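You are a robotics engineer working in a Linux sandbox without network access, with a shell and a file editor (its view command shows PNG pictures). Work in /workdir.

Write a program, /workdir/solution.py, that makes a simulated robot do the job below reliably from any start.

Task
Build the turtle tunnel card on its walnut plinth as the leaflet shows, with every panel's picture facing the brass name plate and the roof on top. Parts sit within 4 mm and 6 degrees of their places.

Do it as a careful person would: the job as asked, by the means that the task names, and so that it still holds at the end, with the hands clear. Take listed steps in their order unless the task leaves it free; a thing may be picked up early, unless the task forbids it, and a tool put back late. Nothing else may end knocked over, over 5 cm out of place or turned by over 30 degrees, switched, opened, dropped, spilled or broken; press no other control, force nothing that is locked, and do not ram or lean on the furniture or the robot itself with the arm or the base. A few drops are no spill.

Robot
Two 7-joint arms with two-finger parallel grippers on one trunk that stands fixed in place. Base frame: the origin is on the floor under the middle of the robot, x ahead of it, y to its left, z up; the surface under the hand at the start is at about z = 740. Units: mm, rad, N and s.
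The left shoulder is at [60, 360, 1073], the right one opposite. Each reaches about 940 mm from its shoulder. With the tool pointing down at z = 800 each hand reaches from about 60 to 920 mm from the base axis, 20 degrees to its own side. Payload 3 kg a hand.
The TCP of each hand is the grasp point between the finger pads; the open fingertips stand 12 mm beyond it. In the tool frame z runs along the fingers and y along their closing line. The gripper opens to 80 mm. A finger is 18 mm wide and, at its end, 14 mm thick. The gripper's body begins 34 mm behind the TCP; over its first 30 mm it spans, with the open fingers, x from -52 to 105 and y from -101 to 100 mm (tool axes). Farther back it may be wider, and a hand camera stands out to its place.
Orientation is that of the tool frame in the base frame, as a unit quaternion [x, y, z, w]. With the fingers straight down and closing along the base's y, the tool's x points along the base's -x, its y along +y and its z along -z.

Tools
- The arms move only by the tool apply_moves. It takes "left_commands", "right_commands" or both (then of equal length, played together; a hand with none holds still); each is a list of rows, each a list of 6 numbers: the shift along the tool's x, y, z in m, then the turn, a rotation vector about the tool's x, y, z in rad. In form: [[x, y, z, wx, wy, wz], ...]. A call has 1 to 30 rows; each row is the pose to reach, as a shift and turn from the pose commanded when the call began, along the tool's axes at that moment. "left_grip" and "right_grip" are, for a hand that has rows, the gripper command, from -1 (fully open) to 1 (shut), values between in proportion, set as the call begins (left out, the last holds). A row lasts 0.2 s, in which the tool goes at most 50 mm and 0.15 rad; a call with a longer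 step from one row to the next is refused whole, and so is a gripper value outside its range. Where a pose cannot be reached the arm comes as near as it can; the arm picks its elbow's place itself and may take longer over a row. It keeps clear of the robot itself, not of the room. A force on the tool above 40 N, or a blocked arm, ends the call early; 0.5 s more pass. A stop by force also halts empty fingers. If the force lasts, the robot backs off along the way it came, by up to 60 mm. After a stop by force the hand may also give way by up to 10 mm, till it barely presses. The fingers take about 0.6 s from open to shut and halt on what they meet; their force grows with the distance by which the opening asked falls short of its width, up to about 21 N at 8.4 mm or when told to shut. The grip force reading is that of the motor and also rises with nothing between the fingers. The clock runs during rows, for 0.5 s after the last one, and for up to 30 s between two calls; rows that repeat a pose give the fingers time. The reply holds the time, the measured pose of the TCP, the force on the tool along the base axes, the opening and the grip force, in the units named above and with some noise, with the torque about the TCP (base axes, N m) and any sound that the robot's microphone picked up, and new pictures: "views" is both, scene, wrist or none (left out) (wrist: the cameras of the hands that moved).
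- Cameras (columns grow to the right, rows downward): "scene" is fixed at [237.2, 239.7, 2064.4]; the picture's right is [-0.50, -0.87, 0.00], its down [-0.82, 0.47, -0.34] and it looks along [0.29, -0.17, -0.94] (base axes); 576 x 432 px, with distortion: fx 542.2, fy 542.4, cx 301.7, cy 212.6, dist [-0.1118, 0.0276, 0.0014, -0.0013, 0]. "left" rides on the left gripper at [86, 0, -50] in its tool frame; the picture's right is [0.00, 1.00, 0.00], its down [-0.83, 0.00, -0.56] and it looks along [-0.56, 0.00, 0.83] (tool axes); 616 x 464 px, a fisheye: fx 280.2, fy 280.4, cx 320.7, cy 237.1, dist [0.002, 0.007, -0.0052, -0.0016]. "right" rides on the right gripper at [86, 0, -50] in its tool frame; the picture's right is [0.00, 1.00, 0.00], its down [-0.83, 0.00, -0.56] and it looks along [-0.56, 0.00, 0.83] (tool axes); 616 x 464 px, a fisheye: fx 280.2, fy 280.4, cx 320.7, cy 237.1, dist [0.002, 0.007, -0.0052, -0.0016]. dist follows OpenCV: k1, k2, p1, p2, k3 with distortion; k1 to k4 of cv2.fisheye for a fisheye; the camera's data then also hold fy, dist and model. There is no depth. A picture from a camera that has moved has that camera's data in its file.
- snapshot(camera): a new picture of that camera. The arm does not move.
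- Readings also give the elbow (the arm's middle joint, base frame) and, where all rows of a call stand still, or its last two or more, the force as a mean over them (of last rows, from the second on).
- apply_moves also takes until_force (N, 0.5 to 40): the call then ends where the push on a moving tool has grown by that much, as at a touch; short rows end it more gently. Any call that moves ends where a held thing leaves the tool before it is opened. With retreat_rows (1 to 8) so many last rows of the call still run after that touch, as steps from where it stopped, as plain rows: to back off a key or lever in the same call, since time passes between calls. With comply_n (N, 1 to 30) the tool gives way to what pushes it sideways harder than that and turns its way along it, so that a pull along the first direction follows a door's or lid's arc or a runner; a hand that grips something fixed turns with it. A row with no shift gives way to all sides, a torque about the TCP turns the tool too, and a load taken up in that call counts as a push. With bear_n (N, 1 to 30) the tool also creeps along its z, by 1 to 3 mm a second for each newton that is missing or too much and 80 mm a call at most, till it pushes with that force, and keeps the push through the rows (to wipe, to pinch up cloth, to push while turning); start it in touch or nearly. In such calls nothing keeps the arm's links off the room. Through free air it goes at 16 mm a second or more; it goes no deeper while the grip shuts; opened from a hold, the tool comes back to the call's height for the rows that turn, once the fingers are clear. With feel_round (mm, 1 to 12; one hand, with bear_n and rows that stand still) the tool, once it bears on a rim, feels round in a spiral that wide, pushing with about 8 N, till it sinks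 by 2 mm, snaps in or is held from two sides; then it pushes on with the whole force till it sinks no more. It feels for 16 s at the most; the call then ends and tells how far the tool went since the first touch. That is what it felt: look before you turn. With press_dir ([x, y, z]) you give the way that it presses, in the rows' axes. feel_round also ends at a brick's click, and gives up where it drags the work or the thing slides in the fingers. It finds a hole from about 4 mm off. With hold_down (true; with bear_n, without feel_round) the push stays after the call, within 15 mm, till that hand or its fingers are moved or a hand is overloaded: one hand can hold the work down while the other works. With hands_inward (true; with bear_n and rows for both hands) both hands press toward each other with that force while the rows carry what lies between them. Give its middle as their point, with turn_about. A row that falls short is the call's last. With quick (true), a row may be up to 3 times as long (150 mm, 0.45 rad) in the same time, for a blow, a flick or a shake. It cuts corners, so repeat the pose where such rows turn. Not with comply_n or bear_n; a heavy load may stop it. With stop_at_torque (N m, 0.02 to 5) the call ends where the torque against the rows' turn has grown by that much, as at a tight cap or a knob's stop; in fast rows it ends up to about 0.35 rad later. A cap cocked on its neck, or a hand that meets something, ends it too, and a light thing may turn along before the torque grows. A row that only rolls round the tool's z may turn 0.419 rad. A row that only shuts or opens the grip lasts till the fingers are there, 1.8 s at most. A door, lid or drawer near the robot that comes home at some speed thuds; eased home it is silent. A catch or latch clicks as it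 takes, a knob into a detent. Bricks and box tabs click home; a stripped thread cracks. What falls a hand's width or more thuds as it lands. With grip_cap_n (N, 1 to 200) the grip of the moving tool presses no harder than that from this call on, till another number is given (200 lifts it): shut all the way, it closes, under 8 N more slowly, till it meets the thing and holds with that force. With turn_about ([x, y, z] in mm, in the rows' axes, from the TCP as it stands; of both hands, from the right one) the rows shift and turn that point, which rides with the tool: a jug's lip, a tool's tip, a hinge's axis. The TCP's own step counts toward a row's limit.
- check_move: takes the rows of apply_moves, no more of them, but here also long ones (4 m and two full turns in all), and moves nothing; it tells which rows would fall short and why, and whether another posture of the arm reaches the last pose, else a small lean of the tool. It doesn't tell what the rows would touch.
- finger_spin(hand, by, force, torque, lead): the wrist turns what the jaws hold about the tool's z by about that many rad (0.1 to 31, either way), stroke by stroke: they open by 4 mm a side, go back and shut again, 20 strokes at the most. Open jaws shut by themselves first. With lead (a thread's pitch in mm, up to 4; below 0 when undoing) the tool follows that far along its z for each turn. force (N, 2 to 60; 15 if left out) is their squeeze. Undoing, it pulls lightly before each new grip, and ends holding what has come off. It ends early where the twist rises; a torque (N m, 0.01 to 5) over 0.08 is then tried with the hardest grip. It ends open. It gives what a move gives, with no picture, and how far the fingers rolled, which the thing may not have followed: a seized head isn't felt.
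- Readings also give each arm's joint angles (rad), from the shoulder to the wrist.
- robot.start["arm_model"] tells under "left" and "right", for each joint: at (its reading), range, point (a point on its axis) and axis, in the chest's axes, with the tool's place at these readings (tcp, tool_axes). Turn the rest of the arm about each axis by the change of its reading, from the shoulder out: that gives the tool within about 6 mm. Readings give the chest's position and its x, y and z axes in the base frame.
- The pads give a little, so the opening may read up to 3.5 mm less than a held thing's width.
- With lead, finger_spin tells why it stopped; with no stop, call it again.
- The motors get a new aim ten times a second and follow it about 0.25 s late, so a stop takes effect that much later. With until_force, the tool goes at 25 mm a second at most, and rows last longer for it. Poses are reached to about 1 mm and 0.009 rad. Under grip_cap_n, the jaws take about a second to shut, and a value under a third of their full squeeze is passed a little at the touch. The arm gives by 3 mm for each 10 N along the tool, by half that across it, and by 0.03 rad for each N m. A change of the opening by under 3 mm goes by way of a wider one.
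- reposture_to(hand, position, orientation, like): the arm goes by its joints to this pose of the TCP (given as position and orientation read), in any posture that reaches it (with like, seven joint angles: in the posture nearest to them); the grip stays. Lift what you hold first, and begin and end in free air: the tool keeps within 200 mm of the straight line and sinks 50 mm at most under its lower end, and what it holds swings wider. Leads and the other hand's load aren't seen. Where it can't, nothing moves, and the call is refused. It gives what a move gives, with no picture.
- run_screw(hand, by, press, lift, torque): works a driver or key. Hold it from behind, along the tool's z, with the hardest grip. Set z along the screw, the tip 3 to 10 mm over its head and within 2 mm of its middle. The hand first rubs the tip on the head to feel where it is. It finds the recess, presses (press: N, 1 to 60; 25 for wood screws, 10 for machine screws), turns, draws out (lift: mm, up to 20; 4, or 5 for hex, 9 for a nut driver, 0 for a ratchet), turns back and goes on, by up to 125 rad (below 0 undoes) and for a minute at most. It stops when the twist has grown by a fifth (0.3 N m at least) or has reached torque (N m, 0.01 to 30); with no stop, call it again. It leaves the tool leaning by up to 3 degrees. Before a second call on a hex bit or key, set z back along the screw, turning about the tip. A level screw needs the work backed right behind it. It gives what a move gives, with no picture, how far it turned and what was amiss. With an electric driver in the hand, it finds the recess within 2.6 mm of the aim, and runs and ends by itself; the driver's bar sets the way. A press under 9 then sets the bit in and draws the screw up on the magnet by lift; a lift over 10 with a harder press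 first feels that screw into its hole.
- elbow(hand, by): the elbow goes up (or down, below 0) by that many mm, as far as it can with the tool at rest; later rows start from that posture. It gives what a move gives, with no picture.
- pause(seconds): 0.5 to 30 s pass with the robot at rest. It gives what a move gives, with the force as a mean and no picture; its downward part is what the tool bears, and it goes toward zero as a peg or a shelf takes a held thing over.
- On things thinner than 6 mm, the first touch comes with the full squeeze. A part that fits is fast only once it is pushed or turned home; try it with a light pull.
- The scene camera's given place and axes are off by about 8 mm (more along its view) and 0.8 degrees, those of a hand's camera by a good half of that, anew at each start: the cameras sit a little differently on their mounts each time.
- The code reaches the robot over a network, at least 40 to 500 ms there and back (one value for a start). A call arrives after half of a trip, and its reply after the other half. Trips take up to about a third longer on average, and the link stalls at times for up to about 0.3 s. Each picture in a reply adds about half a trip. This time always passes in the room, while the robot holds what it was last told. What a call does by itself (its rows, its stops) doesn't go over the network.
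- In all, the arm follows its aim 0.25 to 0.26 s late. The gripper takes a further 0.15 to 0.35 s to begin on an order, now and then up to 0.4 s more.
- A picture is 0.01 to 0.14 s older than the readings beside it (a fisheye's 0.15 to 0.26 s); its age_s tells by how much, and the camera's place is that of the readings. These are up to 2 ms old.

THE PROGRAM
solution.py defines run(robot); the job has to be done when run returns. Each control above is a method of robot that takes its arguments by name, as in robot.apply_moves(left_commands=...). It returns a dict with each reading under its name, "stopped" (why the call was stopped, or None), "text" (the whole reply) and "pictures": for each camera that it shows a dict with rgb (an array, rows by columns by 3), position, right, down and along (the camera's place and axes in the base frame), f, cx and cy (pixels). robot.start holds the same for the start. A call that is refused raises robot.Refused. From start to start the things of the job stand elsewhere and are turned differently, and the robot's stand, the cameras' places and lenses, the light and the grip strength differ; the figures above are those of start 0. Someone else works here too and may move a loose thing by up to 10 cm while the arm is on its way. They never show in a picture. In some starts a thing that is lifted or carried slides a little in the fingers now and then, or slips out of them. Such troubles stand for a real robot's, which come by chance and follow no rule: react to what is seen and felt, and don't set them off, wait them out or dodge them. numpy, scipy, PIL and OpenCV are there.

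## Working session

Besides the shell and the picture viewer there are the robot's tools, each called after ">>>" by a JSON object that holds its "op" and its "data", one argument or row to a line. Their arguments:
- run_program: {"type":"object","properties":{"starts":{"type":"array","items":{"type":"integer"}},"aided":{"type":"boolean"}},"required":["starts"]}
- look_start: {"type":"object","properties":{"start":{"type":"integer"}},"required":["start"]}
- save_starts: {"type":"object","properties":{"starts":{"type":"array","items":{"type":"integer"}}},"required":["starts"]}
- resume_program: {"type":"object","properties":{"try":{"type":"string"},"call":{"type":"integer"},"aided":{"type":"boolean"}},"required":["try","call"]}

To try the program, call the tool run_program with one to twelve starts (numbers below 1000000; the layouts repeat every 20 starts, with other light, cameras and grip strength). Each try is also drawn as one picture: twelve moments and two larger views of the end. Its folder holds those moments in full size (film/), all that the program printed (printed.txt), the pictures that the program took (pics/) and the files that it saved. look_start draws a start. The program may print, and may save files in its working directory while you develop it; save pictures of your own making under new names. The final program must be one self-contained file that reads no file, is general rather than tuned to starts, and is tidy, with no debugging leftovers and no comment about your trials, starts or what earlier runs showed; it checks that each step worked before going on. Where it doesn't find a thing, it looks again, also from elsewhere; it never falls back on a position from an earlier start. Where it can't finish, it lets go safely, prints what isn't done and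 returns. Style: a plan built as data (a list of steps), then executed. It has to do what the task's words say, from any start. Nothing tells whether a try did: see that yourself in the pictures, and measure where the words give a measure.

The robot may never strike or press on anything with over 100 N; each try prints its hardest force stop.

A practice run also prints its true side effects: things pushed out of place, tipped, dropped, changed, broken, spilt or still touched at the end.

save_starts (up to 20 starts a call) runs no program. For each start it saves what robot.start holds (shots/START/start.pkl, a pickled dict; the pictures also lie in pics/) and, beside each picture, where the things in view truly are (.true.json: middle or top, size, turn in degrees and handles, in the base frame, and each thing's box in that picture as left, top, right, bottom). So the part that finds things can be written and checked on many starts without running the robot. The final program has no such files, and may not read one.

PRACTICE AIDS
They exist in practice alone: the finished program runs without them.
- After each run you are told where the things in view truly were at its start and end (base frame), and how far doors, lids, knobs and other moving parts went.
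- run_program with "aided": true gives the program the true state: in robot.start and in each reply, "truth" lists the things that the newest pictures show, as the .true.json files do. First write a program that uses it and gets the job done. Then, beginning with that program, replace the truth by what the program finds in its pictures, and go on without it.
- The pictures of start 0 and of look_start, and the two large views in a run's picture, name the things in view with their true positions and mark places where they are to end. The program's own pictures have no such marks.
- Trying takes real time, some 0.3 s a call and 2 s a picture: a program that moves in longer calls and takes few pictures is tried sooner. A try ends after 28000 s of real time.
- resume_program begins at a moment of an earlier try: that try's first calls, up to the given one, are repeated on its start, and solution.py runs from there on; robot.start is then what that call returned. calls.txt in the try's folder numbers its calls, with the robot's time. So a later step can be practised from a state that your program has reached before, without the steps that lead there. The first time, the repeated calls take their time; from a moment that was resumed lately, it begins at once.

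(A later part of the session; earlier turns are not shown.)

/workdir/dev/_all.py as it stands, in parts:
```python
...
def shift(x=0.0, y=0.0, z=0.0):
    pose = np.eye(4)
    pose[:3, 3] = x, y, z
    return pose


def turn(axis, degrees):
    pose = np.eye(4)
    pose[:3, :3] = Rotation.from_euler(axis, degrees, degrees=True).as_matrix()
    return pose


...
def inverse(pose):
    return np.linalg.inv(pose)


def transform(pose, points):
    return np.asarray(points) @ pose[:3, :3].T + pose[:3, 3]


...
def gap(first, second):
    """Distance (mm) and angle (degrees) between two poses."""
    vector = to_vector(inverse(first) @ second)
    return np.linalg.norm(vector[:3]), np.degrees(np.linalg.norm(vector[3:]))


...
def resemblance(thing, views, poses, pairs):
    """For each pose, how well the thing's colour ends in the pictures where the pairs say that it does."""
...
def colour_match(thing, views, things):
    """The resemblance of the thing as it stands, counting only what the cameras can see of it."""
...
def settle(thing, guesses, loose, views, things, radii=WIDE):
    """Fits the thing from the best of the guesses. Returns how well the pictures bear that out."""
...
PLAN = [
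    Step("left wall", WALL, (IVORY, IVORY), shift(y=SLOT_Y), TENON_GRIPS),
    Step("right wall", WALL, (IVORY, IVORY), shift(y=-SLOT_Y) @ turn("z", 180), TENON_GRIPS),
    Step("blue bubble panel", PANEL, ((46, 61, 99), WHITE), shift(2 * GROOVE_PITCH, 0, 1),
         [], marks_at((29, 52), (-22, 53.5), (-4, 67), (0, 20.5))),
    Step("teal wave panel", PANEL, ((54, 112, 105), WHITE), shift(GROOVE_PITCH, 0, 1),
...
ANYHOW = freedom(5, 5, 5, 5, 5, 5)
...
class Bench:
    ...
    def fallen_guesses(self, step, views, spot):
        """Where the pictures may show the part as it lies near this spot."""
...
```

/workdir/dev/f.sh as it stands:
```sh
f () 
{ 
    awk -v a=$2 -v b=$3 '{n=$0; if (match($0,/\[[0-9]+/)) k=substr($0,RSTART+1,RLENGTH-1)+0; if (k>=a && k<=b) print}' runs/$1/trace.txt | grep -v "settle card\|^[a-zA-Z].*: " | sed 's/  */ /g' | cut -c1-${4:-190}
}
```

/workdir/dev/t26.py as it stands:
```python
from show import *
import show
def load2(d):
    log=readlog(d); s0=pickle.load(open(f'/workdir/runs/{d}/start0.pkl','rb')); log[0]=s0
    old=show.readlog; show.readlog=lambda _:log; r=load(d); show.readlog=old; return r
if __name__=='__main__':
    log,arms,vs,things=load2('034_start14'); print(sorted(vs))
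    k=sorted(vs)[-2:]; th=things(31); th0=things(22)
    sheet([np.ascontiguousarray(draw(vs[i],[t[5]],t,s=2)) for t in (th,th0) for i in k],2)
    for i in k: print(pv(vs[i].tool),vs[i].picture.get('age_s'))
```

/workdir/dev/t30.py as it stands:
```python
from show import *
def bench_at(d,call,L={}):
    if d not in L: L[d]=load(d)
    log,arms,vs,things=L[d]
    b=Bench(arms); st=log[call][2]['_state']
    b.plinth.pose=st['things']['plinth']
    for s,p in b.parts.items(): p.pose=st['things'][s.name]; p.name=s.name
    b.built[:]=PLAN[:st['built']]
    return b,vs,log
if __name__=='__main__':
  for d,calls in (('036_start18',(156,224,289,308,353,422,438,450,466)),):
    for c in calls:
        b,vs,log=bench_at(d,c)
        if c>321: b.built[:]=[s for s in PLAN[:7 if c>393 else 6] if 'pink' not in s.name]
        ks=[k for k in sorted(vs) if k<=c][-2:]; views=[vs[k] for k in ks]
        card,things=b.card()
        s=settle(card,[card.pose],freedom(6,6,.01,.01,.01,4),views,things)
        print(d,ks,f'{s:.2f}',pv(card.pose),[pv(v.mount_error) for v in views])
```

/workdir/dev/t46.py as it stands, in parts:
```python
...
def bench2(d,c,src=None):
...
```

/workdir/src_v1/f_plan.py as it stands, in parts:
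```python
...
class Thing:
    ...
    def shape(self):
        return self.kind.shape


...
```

View /tmp/m.png

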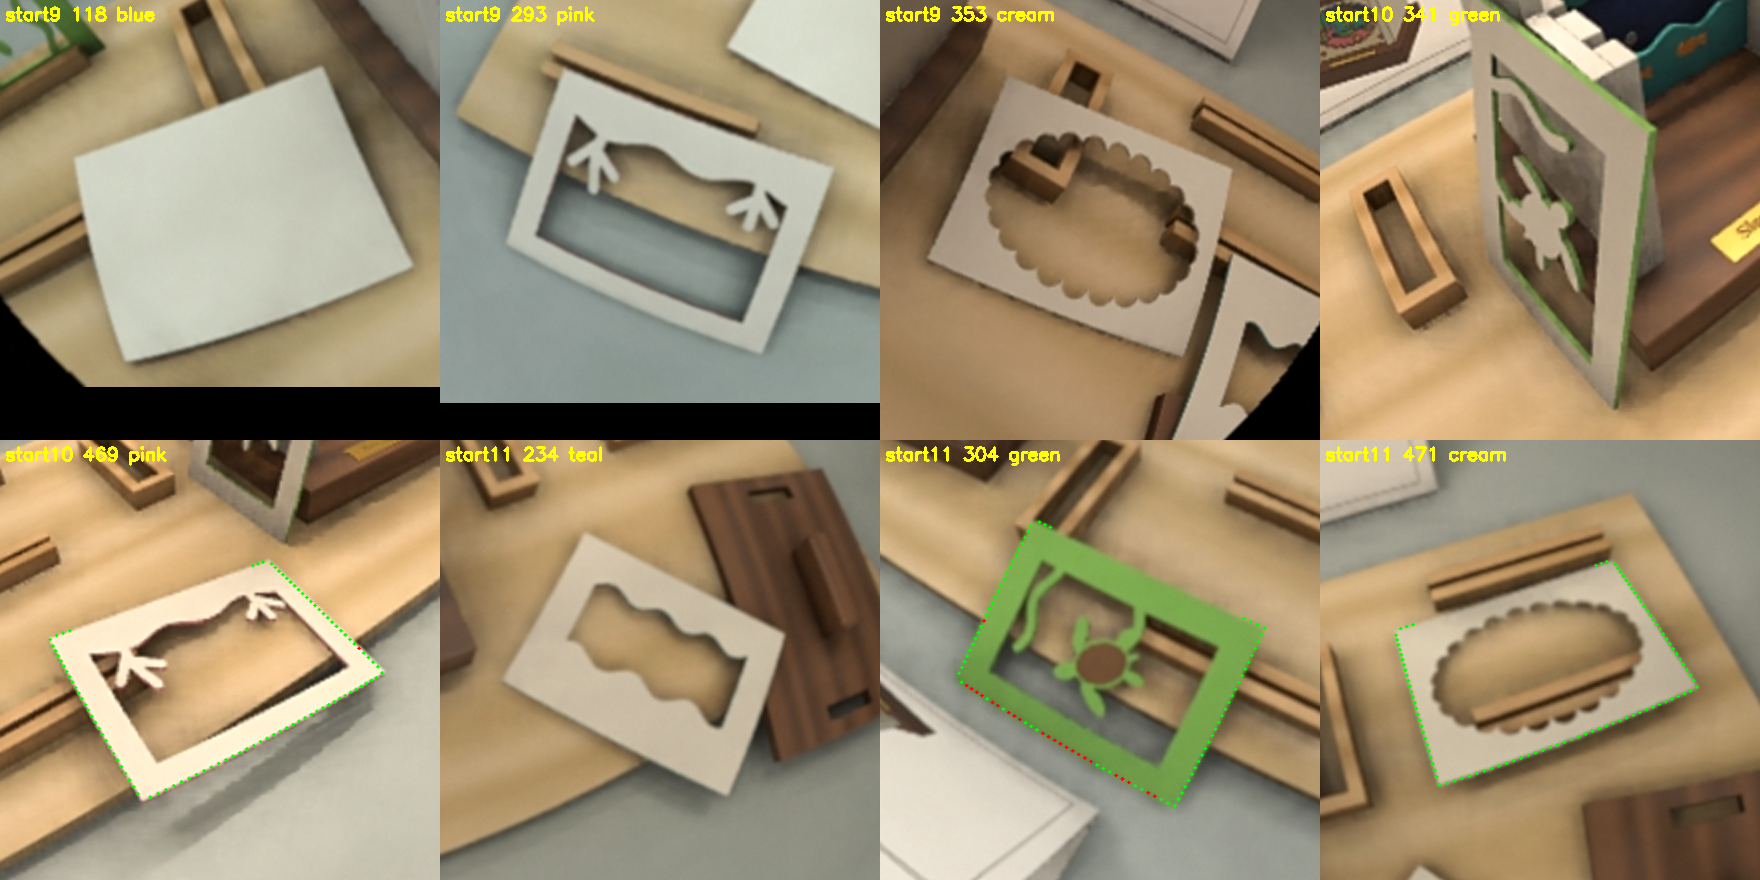

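```bash
cd /workdir; . dev/f.sh; f 057_start9 266 300 | grep pink; cd dev; cat > t48.py <<'E'
from t46 import *
import time
B,b,vs,log=bench2('057_start9',295); step=PLAN[5]; part=b.parts[step]
ks=[k for k in sorted(vs) if 280<k<=295][-4:]; print(ks); views=[vs[k] for k in ks]
part.pose=shift(501,240,753)@turn('y',-108)@shift(z=-40)
print(settle(part,[part.pose],ANYHOW,views,b.things),colour_match(part,views,b.things),pv(inverse(b.plinth.pose)@part.pose),resemblance(part,views,part.pose[None],part.shape.pairs))
true=part.pose; part.pose=None
t0=time.time(); g=b.fallen_guesses(step,views,transform(b.plinth.pose,(-20,220,0))); print(time.time()-t0)
for x in g: print(np.round(gap(x,true)),pv(inverse(b.plinth.pose)@x),resemblance(part,views,x[None],part.shape.pairs))
E
python t48.py
```

```text
 [281] measure pink coral [-17.16 0.1 2.84 -0.46 1.06 -0.02] sup 0.60 moved [2.01 1.16] col 0.10 plinth [636.62 29.7 -0.03]
 [291] settle pink coral [-133.48 211.24 -23.05 -0.01 0.72 0.3 ] sup 0.39 col 0.22 moved [19.55 4.73]
 [291] settle pink coral [ 7.19 142.85 -6.97 170.43 -79.75 179.54] sup 0.99 col 0.00 moved [140.95 96.65] c [605.14 179.54 760.29] [([501.0, 240.0, 753.0], -90.0, 108)]
 [299] settle pink coral [-104.13 214.2 -23.76 0. -3.81 0.07] sup 0.36 col 0.28 moved [21.91 0.2 ]
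 [299] settle pink coral [ 6.82 142.68 -6.83 168.41 -79.35 -178.49] sup 0.99 col 0.00 moved [151.16 97.02] c [604.82 179.41 760.21] [([501.0, 240.0, 753.0], -90.0, 108)]
[289, 291, 293, 295]
0.8619791666666666 0.719883143901825 [ -91.21  210.65   -7.66 -177.49  -70.88  178.15] [0.72]
76.26308488845825
[5. 3.] [ -92.91  210.     -3.37 -179.99  -68.01  180.  ] [0.73]
[9. 3.] [ -82.91  210.     -3.37 -179.99  -68.01  180.  ] [0.61]
[6. 9.] [ -85.61  210.     -8.39 -179.99  -80.01  179.99] [0.66]
[16.  9.] [ -75.61  210.     -8.39 -179.99  -80.01  179.99] [0.63]
[118.   9.] [   6.77  150.16   19.62 -179.99  -68.01  172.49] [0.53]
[ 7. 19.] [-85.   210.   -10.27 -12.42 -89.99  12.42] [0.52]
[118.  21.] [  9.66 149.78   0.72 -19.92 -89.99  12.42] [0.56]
[113.  12.] [   4.06  154.86   14.6  -179.98  -80.01  172.48] [0.49]
[215.  56.] [ 74.44 107.43  82.64  -0.02 -67.99 -37.48] [0.45]
[209.  51.] [ 72.13 116.46  82.64  -0.02 -67.99 -29.99] [0.43]
[198.  56.] [ 54.44 122.43  93.64  -0.02 -67.99 -37.48] [0.42]
[200.  37.] [ 61.41 129.93  93.7   -0.03 -79.99 -22.47] [0.39]
```

```bash
cd /workdir; wc -l src/*.py; cat src/a_geometry.py src/b_shapes.py
```

```text
   89 src/a_geometry.py
  152 src/b_shapes.py
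  156 src/c_vision.py
   77 src/d_search.py
  200 src/e_motion.py
  119 src/f_plan.py
  286 src/g_bench.py
  376 src/h_builder.py
 1455 total
"""Builds the turtle tunnel card: two walls, five picture panels and the roof.

Poses are 4x4 matrices in the base frame, lengths are mm. In the frame of every
part x points to the back of the finished card, y to its left and z up.
"""
from dataclasses import dataclass
from itertools import product, takewhile

import cv2
import numpy as np
from scipy.spatial.transform import Rotation


# ------------------------------------------------------------------ geometry

def shift(x=0.0, y=0.0, z=0.0):
    pose = np.eye(4)
    pose[:3, 3] = x, y, z
    return pose


def turn(axis, degrees):
    pose = np.eye(4)
    pose[:3, :3] = Rotation.from_euler(axis, degrees, degrees=True).as_matrix()
    return pose


def from_vector(vector):
    """Pose from a shift (mm) and a rotation vector (rad)."""
    pose = shift(*vector[:3])
    pose[:3, :3] = Rotation.from_rotvec(vector[3:]).as_matrix()
    return pose


def pose_from(position, axes):
    pose = shift(*position)
    pose[:3, :3] = Rotation.from_matrix(np.array(axes).T).as_matrix()
    return pose


def to_vector(pose):
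    return np.r_[pose[:3, 3], Rotation.from_matrix(pose[:3, :3]).as_rotvec()]


def inverse(pose):
    return np.linalg.inv(pose)


def transform(pose, points):
    return np.asarray(points) @ pose[:3, :3].T + pose[:3, 3]


def between(start, end, share):
    return start @ from_vector(share * to_vector(inverse(start) @ end))


def gap(first, second):
    """Distance (mm) and angle (degrees) between two poses."""
    vector = to_vector(inverse(first) @ second)
    return np.linalg.norm(vector[:3]), np.degrees(np.linalg.norm(vector[3:]))


def heading(pose):
    return np.degrees(np.arctan2(pose[1, 0], pose[0, 0]))


def at_height(pose, z):
    return shift(z=z - pose[2, 3]) @ pose


def span(limit, step):
    """Evenly spaced values from -limit to limit."""
    return np.linspace(-limit, limit, 2 * int(round(limit / step)) + 1)


def lowest(pose, boxes):
    """Height of the lowest corner of boxes at this pose."""
    return transform(pose, [corner for box in boxes for corner in product(*box.T)])[:, 2].min()


def crosses_box(origin, points, low, high):
    """Tells for each point whether the line from origin to it runs through the box."""
    direction = points - origin
    direction = np.where(np.abs(direction) < 1e-9, 1e-9, direction)
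    first, second = (low - origin) / direction, (high - origin) / direction
    enter = np.minimum(first, second).max(axis=1)
    leave = np.maximum(first, second).min(axis=1)
    return (enter < leave) & (enter < 1) & (leave > 0)


# ------------------------------------------------------------------ the parts of the kit

TABLE_Z = 740.0
BOARD_THICKNESS = 11.0
BOARD_LENGTH = 620.0
PLINTH_HEIGHT = 23.0
SLOT_Y = 56.55
WALL_HEIGHT = 82.0
TAB_HEIGHT = 11.0
TAB_Y = SLOT_Y + 3.0
TENON_DEPTH = 15.0
TENON_WIDTH = 60.0
GROOVE_PITCH = 18.0
PANEL_WIDTH = 110.0
PANEL_HEIGHT = 80.0
HOLDER_HEIGHT = 12.0
ROOF_THICKNESS = 6.0
ROOF_HEIGHT = 27.0
AXES = np.eye(3)
NO_FACE = np.zeros(3)


class Shape:
    """Solid boxes, and sample points along the edges that show in a picture.

    A sample holds its place, the edge's direction, a direction across the edge,
    whether that side is brighter (1), darker (-1) or either (0), and the normals
    of two faces: it shows where just one of them is turned to the camera.
    A pair is two points, one on the part's own colour and one just off it.
    """

    def __init__(self):
        self.boxes = []
        self.samples = np.empty((0, 16))
        self.pairs = np.empty((0, 2, 3))

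    @property
    def centre(self):
        return self.boxes[0].mean(axis=0)

    def pair(self, on, off):
        """Adds a pair and its mirror image in y."""
        pair = np.array([on, off], float)
        self.pairs = np.concatenate([self.pairs, [pair, pair * (1, -1, 1)]])

    def line(self, start, end, across, brighter, face, other_face):
        start, end = np.array(start, float), np.array(end, float)
        length = np.linalg.norm(end - start)
        count = max(1, int(length / 3))
        margin = min(1.5 / length, 0.35)
        shares = margin + (1 - 2 * margin) * (np.arange(count) + 0.5) / count
        rest = np.r_[(end - start) / length, across, face, other_face, brighter]
        rows = np.c_[start + np.outer(shares, end - start), np.tile(rest, (count, 1))]
        self.samples = np.vstack([self.samples, rows])
        return self

    def box(self, low, high, brighter=0, without=()):
        """A solid box and its outline, leaving out the edges of the faces (axis, side) given."""
        corners = np.array([low, high], float)
        self.boxes.append(corners)
        for along, i, j in product(range(3), (0, 1), (0, 1)):
            u, v = (along + 1) % 3, (along + 2) % 3
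            if (u, i) in without or (v, j) in without:
                continue
            ends = corners.copy()
            ends[:, u], ends[:, v] = corners[i, u], corners[j, v]
            faces = AXES[u] * (2 * i - 1), AXES[v] * (2 * j - 1)
            self.line(*ends, -faces[0] - faces[1], brighter, *faces)
        return self

    def add(self, other, pose):
        """Takes in the boxes and edges of another shape, which stands square to this one."""
        directions = (other.samples[:, 3:15].reshape(-1, 3) @ pose[:3, :3].T).reshape(-1, 12)
        self.samples = np.vstack([self.samples, np.c_[transform(pose, other.samples[:, :3]), directions, other.samples[:, 15]]])
        self.boxes += [np.sort(transform(pose, box), axis=0) for box in other.boxes]

    def patch(self, centre, half_x, half_y, brighter):
        """A rectangle on an upper face that is brighter or darker than that face."""
        for side in (-1, 1):
            for a, b in ((AXES[0] * half_x, AXES[1] * half_y), (AXES[1] * half_y, AXES[0] * half_x)):
                middle = np.array(centre) + side * a
                self.line(middle - b, middle + b, -side * a / np.linalg.norm(a), brighter, AXES[2], NO_FACE)
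        return self


def plinth_shape():
    shape = Shape().box((-67.7, -75, -PLINTH_HEIGHT), (52.9, 75, 0), -1, without=[(2, 0)])
    shape.patch((-57.9, 0, 1.2), 6, 35, 1)
    for side in (-1, 1):
        shape.patch((0, side * SLOT_Y, 0), 30.3, 6.3, -1)
    for x in (-22, 0, 22):
        shape.pair((x, SLOT_Y - 12, 0), (x, SLOT_Y, 0))
        shape.pair((x, SLOT_Y + 12, 0), (x, SLOT_Y, 0))
        shape.pair((2 * x - 8, 69, 0), (2 * x - 8, 85, 0))
        shape.pair((46, 35 + x, 0), (61, 35 + x, 0))
    for y in (6, 17, 28):
        shape.pair((-45, y, 0), (-58, y, 0))
    shape.pair((-58, 44, 0), (-58, 29, 0))
    for end in (-1, 1):
        shape.pair((end * 37, SLOT_Y, 0), (end * 24, SLOT_Y, 0))
    return shape


def wall_shape():
    """The origin is under the wall's body, and the grooves face its -y."""
    shape = Shape().box((-47.8, -6, 0), (47.8, 6, WALL_HEIGHT))
    shape.box((-15, 0, WALL_HEIGHT), (15, 6, WALL_HEIGHT + TAB_HEIGHT - 1), without=[(2, 0), (2, 1)])
    shape.boxes.append(np.array([(-TENON_WIDTH / 2, -6, -TENON_DEPTH), (TENON_WIDTH / 2, 6, 0)]))
    for groove, side in product(range(-2, 3), (-1, 1)):
        x = groove * GROOVE_PITCH
        across = -side * AXES[0]
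        shape.line((x + side * 1.3, -6, 8), (x + side * 1.3, -6, WALL_HEIGHT - 6), across, -1, -AXES[1], NO_FACE)
        shape.line((x + side * 2.35, -6, WALL_HEIGHT), (x + side * 2.35, 0, WALL_HEIGHT), across, -1, AXES[2], NO_FACE)
    pairs = [((x + 5, -6, z), (x, -6, z)) for x in GROOVE_PITCH * np.arange(-2, 3) for z in (25, 65)]
    pairs += [((x, y, WALL_HEIGHT), (x, 3.3 * y, WALL_HEIGHT)) for x in (-43, -27, 27, 43) for y in (-3, 3)]
    pairs += [((end * 44, y, z), (end * 52, y, z)) for end in (-1, 1) for y, z in ((3, 82), (-6, 50), (-6, 20))]
    pairs += [((x, 0, WALL_HEIGHT - 5), (x, 0, WALL_HEIGHT + 8)) for x in (-42, -28, 28, 42)]
    pairs += [((end * 24, 0, -9), (end * 37, 0, -9)) for end in (-1, 1)]
    shape.pairs = np.array(pairs, float)
    return shape


def panel_shape():
    """The origin is under the panel, and the picture faces its -x."""
    shape = Shape().box((-1, -PANEL_WIDTH / 2, 0), (1, PANEL_WIDTH / 2, PANEL_HEIGHT))
    behind_holder = (shape.samples[:, 2] == 0) & (np.abs(shape.samples[:, 1]) < 44)
    shape.samples = shape.samples[~behind_holder]
    for z in range(10, 76, 9):
        shape.pair((-1, 51.5, z), (0, 59, z))
    for y in range(7, 52, 11):
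        shape.pair((-1, y, 77), (0, y, 86))
    shape.pair((-1, 49, 5), (-1, 49, -6))
    return shape


def marks_at(*spots):
    """Pairs for spots (y, z) where a panel lacks its colour, though it has it half a turn round its middle."""
    return np.array([[(0, -y, PANEL_HEIGHT - z), (0, y, z)] for y, z in spots], float)


def roof_shape():
    shape = Shape().box((-50, -72, 0), (50, 72, ROOF_THICKNESS), -1)
    shape.boxes.append(np.array([(-7, -25, ROOF_THICKNESS), (7, 25, ROOF_HEIGHT)]))
    for side in (-1, 1):
        shape.patch((0, side * TAB_Y, ROOF_THICKNESS), 15.8, 3.9, -1)
        for y in (10, 35, 60):
            shape.pair((side * 43, y, ROOF_THICKNESS), (side * 58, y, 0))
        for x in (14, 40):
            shape.pair((side * x, 67, ROOF_THICKNESS), (side * x, 80, 0))
    return shape
```

```bash
cd /workdir; cat src/c_vision.py src/d_search.py
```

```text
# ------------------------------------------------------------------ seeing

FISHEYE_RIM = 295.0
HAND_OUTLINE = np.array([(-35, -101, -260), (35, 101, -33)], float)


def finger_boxes(opening):
    """Boxes in the tool frame that hold the fingers."""
    inner = opening / 2
    boxes = np.array([[(-10, inner - 1, -7), (10, inner + 15, 13)], [(-12, inner + 5, -34), (12, inner + 26, -5)]])
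    return [*boxes, *np.sort(boxes * (1, -1, 1), axis=1)]


class View:
    """One picture from a hand's camera, with the hands that stood in its way."""

    def __init__(self, picture, hand, solids):
        self.picture, self.hand, self.solids = picture, hand, solids
        self.given = pose_from(picture["position"], [picture["right"], picture["down"], picture["along"]])
        self.image = cv2.GaussianBlur(picture["rgb"].astype(np.float32), (0, 0), 0.6)
        self.mount_error = np.eye(4)    # what the hand's calibration leaves over for this picture

    @property
    def camera(self):
        return shift(*-self.hand.camera_offset) @ self.given @ self.hand.mount_error @ self.mount_error

    def pixels(self, points):
        """Pixels of points that are given in the camera's frame."""
        picture = self.picture
        x, y, z = points[..., 0], points[..., 1], points[..., 2]
        k = [float(value) for value in picture["dist"]]
        radius = np.hypot(x, y) + 1e-6
        angle = np.minimum(np.arctan2(radius, z), 1.3)
        a = angle * angle
        scale = angle * (1 + a * (k[0] + a * (k[1] + a * (k[2] + a * k[3])))) / radius
        return np.stack([picture["cx"] + picture["f"] * x * scale, picture["cy"] + picture["fy"] * y * scale], axis=-1)

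    def project(self, points):
        return self.pixels(transform(inverse(self.camera), points))

    def within(self, pixels):
        height, width = self.image.shape[:2]
        u, v = pixels[..., 0], pixels[..., 1]
        inside = (u > 4) & (v > 4) & (u < width - 5) & (v < height - 5)
        return inside & (np.hypot(u - self.picture["cx"], v - self.picture["cy"]) < FISHEYE_RIM)

    def sees(self, points, things):
        """Tells which points lie in the picture with no hand or thing before them."""
        seen = self.within(self.project(points))
        solids = self.solids + [(thing.pose, thing.shape.boxes) for thing in things if thing.pose is not None]
        for pose, boxes in solids:
            back = inverse(pose)
            origin, local = transform(back, self.camera[:3, 3]), transform(back, points)
            for low, high in boxes:
                seen &= ~crosses_box(origin, local, low + 0.2, high - 0.2)
        return seen

    def edge_samples(self, thing, things):
        samples = thing.shape.samples
        sight = transform(inverse(thing.pose), self.camera[:3, 3]) - samples[:, :3]
        facing = [(sight * samples[:, k:k + 3]).sum(axis=1) > 0 for k in (9, 12)]
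        samples = samples[facing[0] != facing[1]]
        return samples[self.sees(transform(thing.pose, samples[:, :3]), things)]

    def find_edges(self, pose, samples, radius):
        """Looks across each sample for its edge: (found, offset in pixels, normal in the picture)."""
        place = self.project(transform(pose, samples[:, :3]))
        along = self.project(transform(pose, samples[:, :3] + 0.5 * samples[:, 3:6])) - place
        across = self.project(transform(pose, samples[:, :3] + 0.5 * samples[:, 6:9])) - place
        along /= np.linalg.norm(along, axis=1, keepdims=True) + 1e-9
        normal = along[:, ::-1] * (-1, 1)
        normal *= np.where((across * normal).sum(axis=1) < 0, -1, 1)[:, None]
        steps = np.arange(-radius - 1, radius + 1.01, 0.25)
        profile = 0
        for side in (-1, 0, 1):
            spots = ((place + side * along)[:, None] + steps[:, None] * normal[:, None]).astype(np.float32)
            profile = profile + cv2.remap(self.image, spots, None, cv2.INTER_CUBIC) / 3
        slope, steps = profile[:, 4:] - profile[:, :-4], steps[2:-2]
        strength = np.sqrt((slope ** 2).mean(axis=2))
        strength[slope.sum(axis=2) * samples[:, 15:] < 0] = 0
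        middle = strength[:, 1:-1]
        peaks = (middle >= strength[:, :-2]) & (middle > strength[:, 2:]) & (middle > 3)
        merit = peaks * np.sqrt(middle) * np.exp(-0.5 * (steps[1:-1] / radius) ** 2)
        best, rows = merit.argmax(axis=1) + 1, np.arange(len(samples))
        before, top, after = (strength[rows, best + k] for k in (-1, 0, 1))
        offset = steps[best] + 0.125 * (before - after) / np.minimum(before - 2 * top + after, -1e-6)
        return peaks.any(axis=1), offset, normal


def freedom(x, y, z, roll, pitch, yaw):
    """How far a pose may be off along (mm) and about (degrees) its own axes."""
    return np.r_[x, y, z, np.radians([roll, pitch, yaw])]


UNKNOWN_MOUNT = freedom(5, 5, 8, 0.8, 0.8, 0.8)
KNOWN_MOUNT = freedom(0.7, 0.7, 1, 0.2, 0.2, 0.2)
PROBES = [from_vector(1e-4 * row) for row in np.eye(6)]
WIDE = (12, 10, 8, 6, 4, 3, 2, 2)
NARROW = (5, 4, 3, 2, 2)


def fit(unknown, views, things, radii, hands=()):
    """Moves things till their edges match the pictures.

    unknown maps each thing to its freedom, and things are all that may hide them. The cameras of
    the hands given are calibrated along with them; with none, each picture gives way a little.
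    """
    mounts = dict.fromkeys(hands, UNKNOWN_MOUNT) or dict.fromkeys(views, KNOWN_MOUNT)
    for view in views:
        view.mount_error = np.eye(4)
    owners = [*unknown, *mounts]
    firsts = [thing.pose for thing in unknown] + [owner.mount_error for owner in mounts]
    stiffness = 1 / np.concatenate([*unknown.values(), *mounts.values()]) ** 2
    state = np.zeros(6 * len(owners))
    for radius in radii:
        slopes, offsets = [np.zeros((0, len(state)))], [np.zeros(0)]
        for view, thing in product(views, unknown):
            samples = view.edge_samples(thing, things)
            if not len(samples):
                continue
            found, offset, normal = view.find_edges(thing.pose, samples, radius)
            points, normal = samples[found, :3], normal[found]
            relative = inverse(view.camera) @ thing.pose
            varied = {thing: [relative @ probe for probe in PROBES],
                      view.hand if hands else view: [inverse(probe) @ relative for probe in PROBES]}
            place = view.pixels(transform(relative, points))
            slope = np.zeros((len(points), len(state)))
            for owner, poses in varied.items():
                for k, pose in enumerate(poses):
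                    moved = view.pixels(transform(pose, points)) - place
                    slope[:, 6 * owners.index(owner) + k] = (moved * normal).sum(axis=1) / 1e-4
            slopes.append(slope)
            offsets.append(offset[found])
        slope, offset = np.vstack(slopes), np.concatenate(offsets)
        step = np.zeros_like(state)
        for scale in np.geomspace(radius, radius / 5, 10):
            weight = 1 / (1 + ((offset - slope @ step) / scale) ** 2) ** 2 / scale
            normal_matrix = slope.T @ (slope * weight[:, None]) + np.diag(stiffness)
            step = np.linalg.solve(normal_matrix, slope.T @ (weight * offset) - stiffness * state)
        state += step
        for owner, first, vector in zip(owners, firsts, state.reshape(-1, 6)):
            setattr(owner, "pose" if owner in unknown else "mount_error", first @ from_vector(vector))


def support(thing, views, things):
    """Share of the thing's visible edge samples that the pictures bear out."""
    hits = total = 0
    for view in views:
        samples = view.edge_samples(thing, things)
        if len(samples):
            found, offset, _ = view.find_edges(thing.pose, samples, 2)
            hits += np.count_nonzero(found & (np.abs(offset) < 1))
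            total += len(samples)
    return hits / max(total, 30)


def likeness(tones, colour):
    """How like the colour the tones (logarithms of red, green and blue) are, from 0 to 1."""
    difference = tones - np.log(np.array(colour, np.float32))
    brightness = difference.mean(axis=-1)
    tint = ((difference - brightness[..., None]) ** 2).sum(axis=-1)
    return np.exp(-0.5 * (tint / 0.2 ** 2 + (brightness / 0.5) ** 2))


def resemblance(thing, views, poses, pairs):
    """For each pose, how well the thing's colour ends in the pictures where the pairs say that it does."""
    points = pairs.reshape(-1, 3).astype(np.float32)
    total = np.zeros(len(poses))
    for view in views:
        tones = np.log(cv2.GaussianBlur(view.image, (0, 0), 0.7) + 4)
        alike = np.array([likeness(tones, colour).ravel() for colour in thing.colours])
        tones = tones.reshape(-1, 3)
        for first in range(0, len(poses), 20000):
            relative = (inverse(view.camera) @ poses[first:first + 20000]).astype(np.float32)
            pixels = view.pixels(points @ relative[:, :3, :3].transpose(0, 2, 1) + relative[:, None, :3, 3])
            inside = view.within(pixels)
            index = np.where(inside, np.rint(pixels) @ np.float32([1, view.image.shape[1]]), 0).astype(int)
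            on, off = index[:, 0::2], index[:, 1::2]
            contrast = np.minimum(np.abs(tones[on] - tones[off]) @ np.float32([1.2, 1.2, 1.2]), 1)
            from_behind = ((relative[:, :3, 0] * relative[:, :3, 3]).sum(axis=1, keepdims=True) < 0).astype(int)
            merit = alike[from_behind, on] * contrast * (inside[:, 0::2] & inside[:, 1::2])
            total[first:first + 20000] += merit.mean(axis=1)
    return total / len(views)


def spread_poses(centre, reach_x, reach_y, step, orientations):
    """Every orientation at every point of a level grid about the centre."""
    x, y = np.meshgrid(span(reach_x, step), span(reach_y, step))
    poses = np.repeat((centre @ np.array(orientations))[:, None], x.size, axis=1)
    poses[:, :, :3, 3] += np.outer(x, centre[:3, 0]) + np.outer(y, centre[:3, 1])
    return poses.reshape(-1, 4, 4)


def likeliest(thing, views, poses, count):
    """The few distinct poses that resemble the pictures most."""
    pairs = thing.shape.pairs
    for stride, keep in ((7, 30000), (3, 3000)):
        if len(poses) > keep:
            poses = poses[np.argsort(-resemblance(thing, views, poses, pairs[::stride]))[:keep]]
    merits = resemblance(thing, views, poses, pairs)
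    chosen = []
    for index in np.argsort(-merits)[:500]:
        if all(np.any(np.greater(gap(poses[index], pose), (8, 12))) for pose in chosen):
            chosen.append(poses[index])
            if len(chosen) == count:
                break
    return chosen


def colour_match(thing, views, things):
    """The resemblance of the thing as it stands, counting only what the cameras can see of it."""
    total = count = 0
    for view in views:
        pairs = thing.shape.pairs
        pairs = pairs[view.sees(transform(thing.pose, pairs[:, 0]), [each for each in things if each is not thing])]
        if len(pairs):
            total += len(pairs) * resemblance(thing, [view], thing.pose[None], pairs)[0]
            count += len(pairs)
    return total / max(count, 6)


def settle(thing, guesses, loose, views, things, radii=WIDE):
    """Fits the thing from the best of the guesses. Returns how well the pictures bear that out."""
    def fit_from(guess):
        thing.pose = guess
        fit({thing: loose}, views, things, radii)
        return support(thing, views, things)

    def merit(guess):
        return fit_from(guess) * np.sqrt(resemblance(thing, views, thing.pose[None], thing.shape.pairs)[0] + 0.01)

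    return fit_from(max(guesses, key=merit) if len(guesses) > 1 else guesses[0])
```

```bash
cd /workdir; cat src/e_motion.py src/f_plan.py
```

```text
# ------------------------------------------------------------------ moving

DOWN = turn("y", 180)
CAMERA_PLACE = np.array([86.0, 0.0, -50.0])
CAMERA_AXIS = np.array([-0.562, 0.0, 0.827])
MOST_ROWS = 30
PLAIN_POSTURE = np.array([0.0, 0.4, 0.0, 1.9, 0.0, 0.85, 0.0])
POSTURE_PULL = 1e-5 * np.array([0.01, 0.01, 6.0, 0.01, 1.0, 0.01, 0.01])
LEAST_ELBOW_BEND, EASY_ELBOW_BEND = 0.55, 0.85


class Trouble(Exception):
    """Something did not go as it should."""


class Hand:
    """One arm: its readings, its kinematics, the pose that it was told last and its camera's calibration."""

    def __init__(self, side, start):
        self.side = side
        self.sign = 1 if side == "left" else -1
        model = {name: np.array(value) for name, value in start["arm_model"][side].items()}
        chest = pose_from(start["chest position"], start["chest axes"])
        self.pivots, self.axes = transform(chest, model["point"]), model["axis"] @ chest[:3, :3].T
        self.first_joints, self.limits = model["at"], model["range"]
        self.mount_error = np.eye(4)
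        self.camera_offset = np.zeros(3)
        self.read(start)
        self.first_tool = self.aim = self.tool
        self.aim_doubt = 1.0

    def read(self, reply):
        self.tool = shift(*reply[f"{self.side}_position"])
        self.tool[:3, :3] = Rotation.from_quat(reply[f"{self.side}_orientation"]).as_matrix()
        self.opening = reply[f"{self.side}_gripper_width"]
        self.force = np.array(reply.get(f"{self.side}_mean force", reply[f"{self.side}_contact_force"]))
        self.torque = np.array(reply[f"{self.side}_wrist_torque"])
        self.joints = np.array(reply[f"{self.side}_joint angles"])

    def chain(self, joints):
        """The tool's pose at these joint angles, and how it moves (m, rad) with each of them."""
        motion, pivots, axes = np.eye(4), [], []
        turns = Rotation.from_rotvec(self.axes * (joints - self.first_joints)[:, None]).as_matrix()
        for pivot, axis, rotation in zip(self.pivots, self.axes, turns):
            pivots.append(transform(motion, pivot))
            axes.append(motion[:3, :3] @ axis)
            step = shift(*pivot - rotation @ pivot)
            step[:3, :3] = rotation
            motion = motion @ step
        tool = motion @ self.first_tool
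        return tool, np.c_[np.cross(axes, tool[:3, 3] - pivots) / 1000, axes].T

    def posture(self, pose):
        """Joint angles for this pose with little twist in the arm, or None if it is out of reach."""
        plain = PLAIN_POSTURE.copy()
        plain[0] = np.radians(self.bearing(pose[:3, 3]))
        plain[6] = plain[0] - np.radians(self.swing(pose))
        joints, low, high = plain, self.limits[:, 0] + 0.1, self.limits[:, 1] - 0.1
        low[3] = LEAST_ELBOW_BEND
        for _ in range(25):
            tool, slopes = self.chain(joints)
            error = np.r_[(pose - tool)[:3, 3] / 1000, Rotation.from_matrix(pose[:3, :3] @ tool[:3, :3].T).as_rotvec()]
            free = (low < joints) & (joints < high)
            slopes = slopes * free
            step = np.linalg.solve(slopes.T @ slopes + np.diag(POSTURE_PULL),
                                   slopes.T @ error + POSTURE_PULL * (plain - joints) * free)
            joints = np.clip(joints + step / max(1, np.abs(step).max() / 0.3), low, high)
            if np.abs(step).max() < 1e-3:
                break
        return joints if np.linalg.norm(error) < 2e-3 else None

    def swing(self, pose):
        """Turn of the hand in degrees: 0 with its camera looking ahead, 90 looking inward."""
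        return (-self.sign * (heading(pose @ turn("z", 90)) - 90) + 90) % 360 - 90

    def can_reach(self, pose):
        joints = self.posture(pose)
        return joints is not None and joints[3] > EASY_ELBOW_BEND

    def bearing(self, point):
        """Degrees by which the arm turns inward to point at this place."""
        x, y, _ = point - self.pivots[0]
        return -self.sign * np.degrees(np.arctan2(y, x))

    def viewpoint(self, target, swing, tilt, distance, floor):
        """A pose within reach, no lower than floor, from which the camera sees the target.

        The fingers tilt away from the shoulder, so that the forearm need not roll.
        """
        pose = shift(*target)
        for _ in range(4):
            bearing = self.bearing(pose[:3, 3])
            pointing = turn("z", -self.sign * bearing) @ turn("y", -tilt) @ turn("z", self.sign * (bearing - swing)) @ DOWN
            pose = shift(*target) @ pointing @ shift(*(-CAMERA_PLACE - distance * CAMERA_AXIS))
        pose = at_height(pose, max(pose[2, 3], floor))
        inward = shift(*0.02 * (self.pivots[0] - pose[:3, 3]) * (1, 1, 0))
        for _ in range(25):
            if self.can_reach(pose):
                return pose
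            pose = inward @ pose
        raise Trouble(f"the {self.side} hand cannot get to where it would look from")


def trace(start, waypoints, pace):
    """Poses through the waypoints, at most pace mm apart, that start and end each leg gently."""
    poses = []
    for end in waypoints:
        distance, angle = gap(start, end)
        if max(distance, angle) < 0.01 and poses:
            continue
        count = max(1, int(np.ceil(max(distance / pace, angle / 7.0))))
        steps = np.array([0.5] + [1.0] * (count - 1) + [0.5]) if count > 1 else np.ones(1)
        poses += [between(start, end, share) for share in np.cumsum(steps) / steps.sum()]
        start = end
    return poses


class Arms:
    """Moves the hands and takes pictures."""

    def __init__(self, robot):
        self.robot = robot
        self.hands = [Hand(side, robot.start) for side in ("left", "right")]

    def other(self, hand):
        return self.hands[1 - self.hands.index(hand)]

    def take_reply(self, hand, end, reply):
        """Reads the reply to a move to end. Returns why that was stopped, or None."""
        for each in self.hands:
            each.read(reply)
        hand.aim = end
        if reply["stopped"]:
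            hand.aim, hand.aim_doubt = hand.tool, 4.0
        return reply["stopped"]

    def play(self, hand, poses, opening=None, **options):
        """One call along these poses. Returns why it was stopped, or None."""
        back = inverse(hand.aim)
        options[f"{hand.side}_commands"] = [(to_vector(back @ pose) * (1e-3, 1e-3, 1e-3, 1, 1, 1)).tolist() for pose in poses]
        if opening is not None:
            options[f"{hand.side}_grip"] = 1 - min(opening, 80) / 40
        hand.aim_doubt += gap(hand.aim, poses[-1])[0] / 300
        return self.take_reply(hand, poses[-1], self.robot.apply_moves(**options))

    def move(self, hand, waypoints, pace=30.0, opening=None):
        """Moves the hand through free air in straight lines."""
        poses = trace(hand.aim, waypoints, pace) + [waypoints[-1]]
        for first in range(0, len(poses), MOST_ROWS):
            stopped = self.play(hand, poses[first:first + MOST_ROWS], opening)
            if stopped:
                raise Trouble(f"a move was stopped: {stopped}")
        distance, angle = gap(hand.aim, hand.tool)
        # The tool lands scattered about its aim, so each landing tells a little about where that is.
        hand.aim_doubt += 10 * (distance > 2.5)
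        gain = hand.aim_doubt / (hand.aim_doubt + 1)
        hand.aim, hand.aim_doubt = between(hand.aim, hand.tool, gain), gain
        if distance > 6 or angle > 2.5:
            raise Trouble(f"the {hand.side} hand fell short of its aim")

    def travel(self, hand, end):
        """Moves the hand through free air by its joints, which keeps the arm untwisted, near a straight line."""
        joints = hand.posture(end)
        if joints is None:
            raise Trouble(f"the {hand.side} hand cannot reach far enough")
        middle = hand.chain((hand.joints + joints) / 2)[0]
        stray = middle[:3, 3] - (hand.aim + end)[:3, 3] / 2
        if gap(hand.aim, end)[0] > 80 and (stray[2] < -8 or np.linalg.norm(stray) > 40):
            self.travel(hand, shift(*-stray) @ middle)
            return self.travel(hand, end)
        try:
            reply = self.robot.reposture_to(hand=hand.side, position=end[:3, 3].tolist(), like=joints.tolist(),
                                            orientation=Rotation.from_matrix(end[:3, :3]).as_quat().tolist())
        except self.robot.Refused:
            return self.move(hand, [end])
        hand.aim_doubt = 0.3
        stopped = self.take_reply(hand, end, reply)
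        if stopped:
            raise Trouble(f"a move was stopped: {stopped}")

    def feel(self, hand, end, force, pace):
        """Moves straight to end, or till the push has grown by force. Tells whether something is in the way."""
        start, before = hand.aim, hand.force
        poses = trace(start, [end], max(pace, gap(start, end)[0] / (MOST_ROWS - 5)))
        stopped = self.play(hand, poses + [end] * 2, until_force=force)
        way = end[:3, 3] - start[:3, 3]
        if stopped:
            hand.aim = between(start, end, (hand.tool[:3, 3] - start[:3, 3]) @ way / (way @ way))
        return bool(stopped) or (before - hand.force) @ way / np.linalg.norm(way) > 0.7 * force

    def grip(self, hand, opening):
        self.play(hand, [hand.aim] * 3, opening)

    def look(self, hand):
        picture = self.robot.snapshot(camera=hand.side)["pictures"][hand.side]
        return View(picture, hand, [(each.tool, [HAND_OUTLINE, *finger_boxes(each.opening)]) for each in self.hands])

    def look_both(self):
        return [self.look(hand) for hand in self.hands]


# ------------------------------------------------------------------ the plan

@dataclass(frozen=True, eq=False)
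class Grip:
    """One way to hold a part, in that part's frame."""
    pose: np.ndarray            # of the tool
    width: float
    play: float                 # how much wider than that the fingers come
    way: tuple = (0, 0, 1)      # the side that they come from
    spare: float = 0.0          # by how much the ground may stop them short
    slant: float = 0.0          # degrees by which the pads turn the part as they shut

    def tool(self, part_pose, distance=0.0):
        return part_pose @ shift(*np.multiply(distance, self.way)) @ self.pose @ turn("x", self.slant)


@dataclass(frozen=True, eq=False)
class Kind:
    """How one kind of part stands before use, how it may lie after a fall, and how it is gripped and joined."""
    shape: Shape
    rest_height: float          # of its origin over the board
    stances: list               # the orientations that it may have there
    search_area: tuple          # how far about the plinth it is looked for
    search_step: float
    slack: np.ndarray           # how far a fit may move it from a guess
    holder: Shape = None        # in which it stands there
    falls: list = ()            # the orientations that it may have after a fall
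    grips: list = ()            # with which it can be put in its place, the best first
    entry: float = 0.0          # height over its place at which it starts to engage
    hover: float = 0.0          # height over its place at which it clears the card
    symmetries: tuple = (np.eye(4),)


@dataclass(frozen=True, eq=False)
class Step:
    """Puts one part in its place, which is given in the plinth's frame."""
    name: str
    kind: Kind
    colours: tuple              # of the part's front and back
    place: np.ndarray
    flat_grips: list = ()       # with which the part can be picked up where it lies flat
    marks: np.ndarray = None    # pairs that tell its top from its foot


def top_grips(poses, width, plays, slants=(0,)):
    return [Grip(pose @ turn("z", half), width, play, slant=slant)
            for play in plays for slant in slants for pose in poses for half in (0, 180)]


def flat_grips(spots, width, play, facing=0):
    """Grips at these spots from either flat side, the hand leaning to the part's foot to leave its top free."""
    return [Grip(shift(*spot) @ turn("z", yaw) @ shift(x=-4) @ turn("y", 90 - lean), width, play,
                 tuple(-turn("z", yaw)[:3, 0]), spare=11)
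            for lean in (6, 15, 25, 40) for spot in spots for yaw in (facing, facing + 180)]


def bar_grips(width, height, sides=(1, -1)):
    """Grips on the upright bars beside a panel's window."""
    return flat_grips([(0, side * (PANEL_WIDTH - width) / 2, height) for side in sides], width, 8)


def edge_grip(side, height, half):
    """A grip on a panel's side edge, with the camera toward its foot unless that is turned by a half turn."""
    place = (0, side * (PANEL_WIDTH / 2 + 4), height)
    pose = pose_from(place, [-AXES[2], side * AXES[0], -side * AXES[1]]) @ turn("z", half)
    return Grip(pose, 2, 12, way=(0, side, 0))


def toppled(axis):
    pitches = [0] + [side * pitch for pitch in (15, 30, 50, 68, 80, 90, 100, 112) for side in (1, -1)]
    return [turn("z", yaw) @ turn(axis, pitch) for yaw in span(90, 7.5) for pitch in pitches]


ACROSS = turn("z", 90) @ DOWN
PLINTH = Kind(
    plinth_shape(), rest_height=PLINTH_HEIGHT, stances=[turn("z", yaw) for yaw in span(45, 5)],
    search_area=(240, 400), search_step=5.0, slack=freedom(10, 10, 10, 0.01, 0.01, 5))
WALL = Kind(
    wall_shape(), rest_height=TENON_DEPTH, stances=[turn("z", 0), turn("z", 180)],
    search_area=(130, 130), search_step=2.5, slack=freedom(4, 4, 1, 1, 1, 4), falls=toppled("x"),
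    holder=Shape().box((-36, -12, -TENON_DEPTH), (36, 12, 0)),
    grips=top_grips([shift(z=WALL_HEIGHT - 12) @ turn("y", -lean) @ DOWN for lean in (0, 10)], 12, [24]),
    entry=TENON_DEPTH, hover=40)
PANEL = Kind(
    panel_shape(), rest_height=0, stances=[turn("y", lean) for lean in (-4, 0, 4)],
    search_area=(150, 330), search_step=3.0, slack=freedom(4, 4, 0.2, 0.1, 3, 3), falls=toppled("y"),
    holder=Shape().box((-7.5, -44, 0), (7.5, 44, HOLDER_HEIGHT)),
    grips=top_grips([shift(0, side * offset, PANEL_HEIGHT - 4.5) @ turn("x", -side * lean) @ ACROSS
                     for offset, lean in ((0, 0), (0, 8), (12, 14), (25, 20), (30, 25)) for side in (1, -1)],
                    2, [22, 4])
    + top_grips([shift(z=PANEL_HEIGHT - 3) @ ACROSS], 2, [32], slants=(15, -15, 28, -28, 40, -40)),
    entry=WALL_HEIGHT - 1, hover=108)
ROOF = Kind(
    roof_shape(), rest_height=-4, stances=[turn("z", yaw) for yaw in range(0, 180, 6)],
    search_area=(300, 450), search_step=6.0, slack=freedom(6, 6, 5, 6, 6, 5),
    falls=[turn("z", yaw) @ turn(axis, pitch) for yaw in range(0, 180, 10) for axis in "xy" for pitch in span(45, 15)],
    grips=top_grips([shift(z=20.5) @ turn("x", lean) @ ACROSS for lean in (0, 8, -8, 14, -14)], 13, [26])
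    + top_grips([shift(z=20.5) @ DOWN], 48, [26]),
    entry=TAB_HEIGHT, hover=35, symmetries=(turn("z", 0), turn("z", 180)))
WALNUT, IVORY, WHITE = (118, 84, 66), (175, 163, 140), (200, 195, 178)
TENON_GRIPS = flat_grips([(0, 0, -10)], TENON_WIDTH, 16, facing=90)

PLAN = [
    Step("left wall", WALL, (IVORY, IVORY), shift(y=SLOT_Y), TENON_GRIPS),
    Step("right wall", WALL, (IVORY, IVORY), shift(y=-SLOT_Y) @ turn("z", 180), TENON_GRIPS),
    Step("blue bubble panel", PANEL, ((46, 61, 99), WHITE), shift(2 * GROOVE_PITCH, 0, 1),
         [], marks_at((29, 52), (-22, 53.5), (-4, 67), (0, 20.5))),
    Step("teal wave panel", PANEL, ((54, 112, 105), WHITE), shift(GROOVE_PITCH, 0, 1),
         bar_grips(15, 42), marks_at((18.5, 56), (-6.5, 56), (-31, 56))),
    Step("green turtle panel", PANEL, ((83, 117, 54), WHITE), shift(0, 0, 1),
         bar_grips(13, 44, sides=[1]), marks_at((33, 55), (29, 32), (-12, 60), (0, 67.5))),
    Step("pink coral panel", PANEL, ((159, 92, 94), WHITE), shift(-GROOVE_PITCH, 0, 1),
         bar_grips(12, 53, sides=[-1]), marks_at((20, 66), (-20, 66), (-27, 47), (35, 55))),
    Step("cream window panel", PANEL, ((154, 142, 110), WHITE), shift(-2 * GROOVE_PITCH, 0, 1),
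         bar_grips(11, 43), marks_at((0, 71.3), (10.5, 70.5), (-10.5, 70.5), (21, 67.5), (-21, 67.5))),
    Step("roof", ROOF, (WALNUT, WALNUT), shift(z=WALL_HEIGHT)),
]
```

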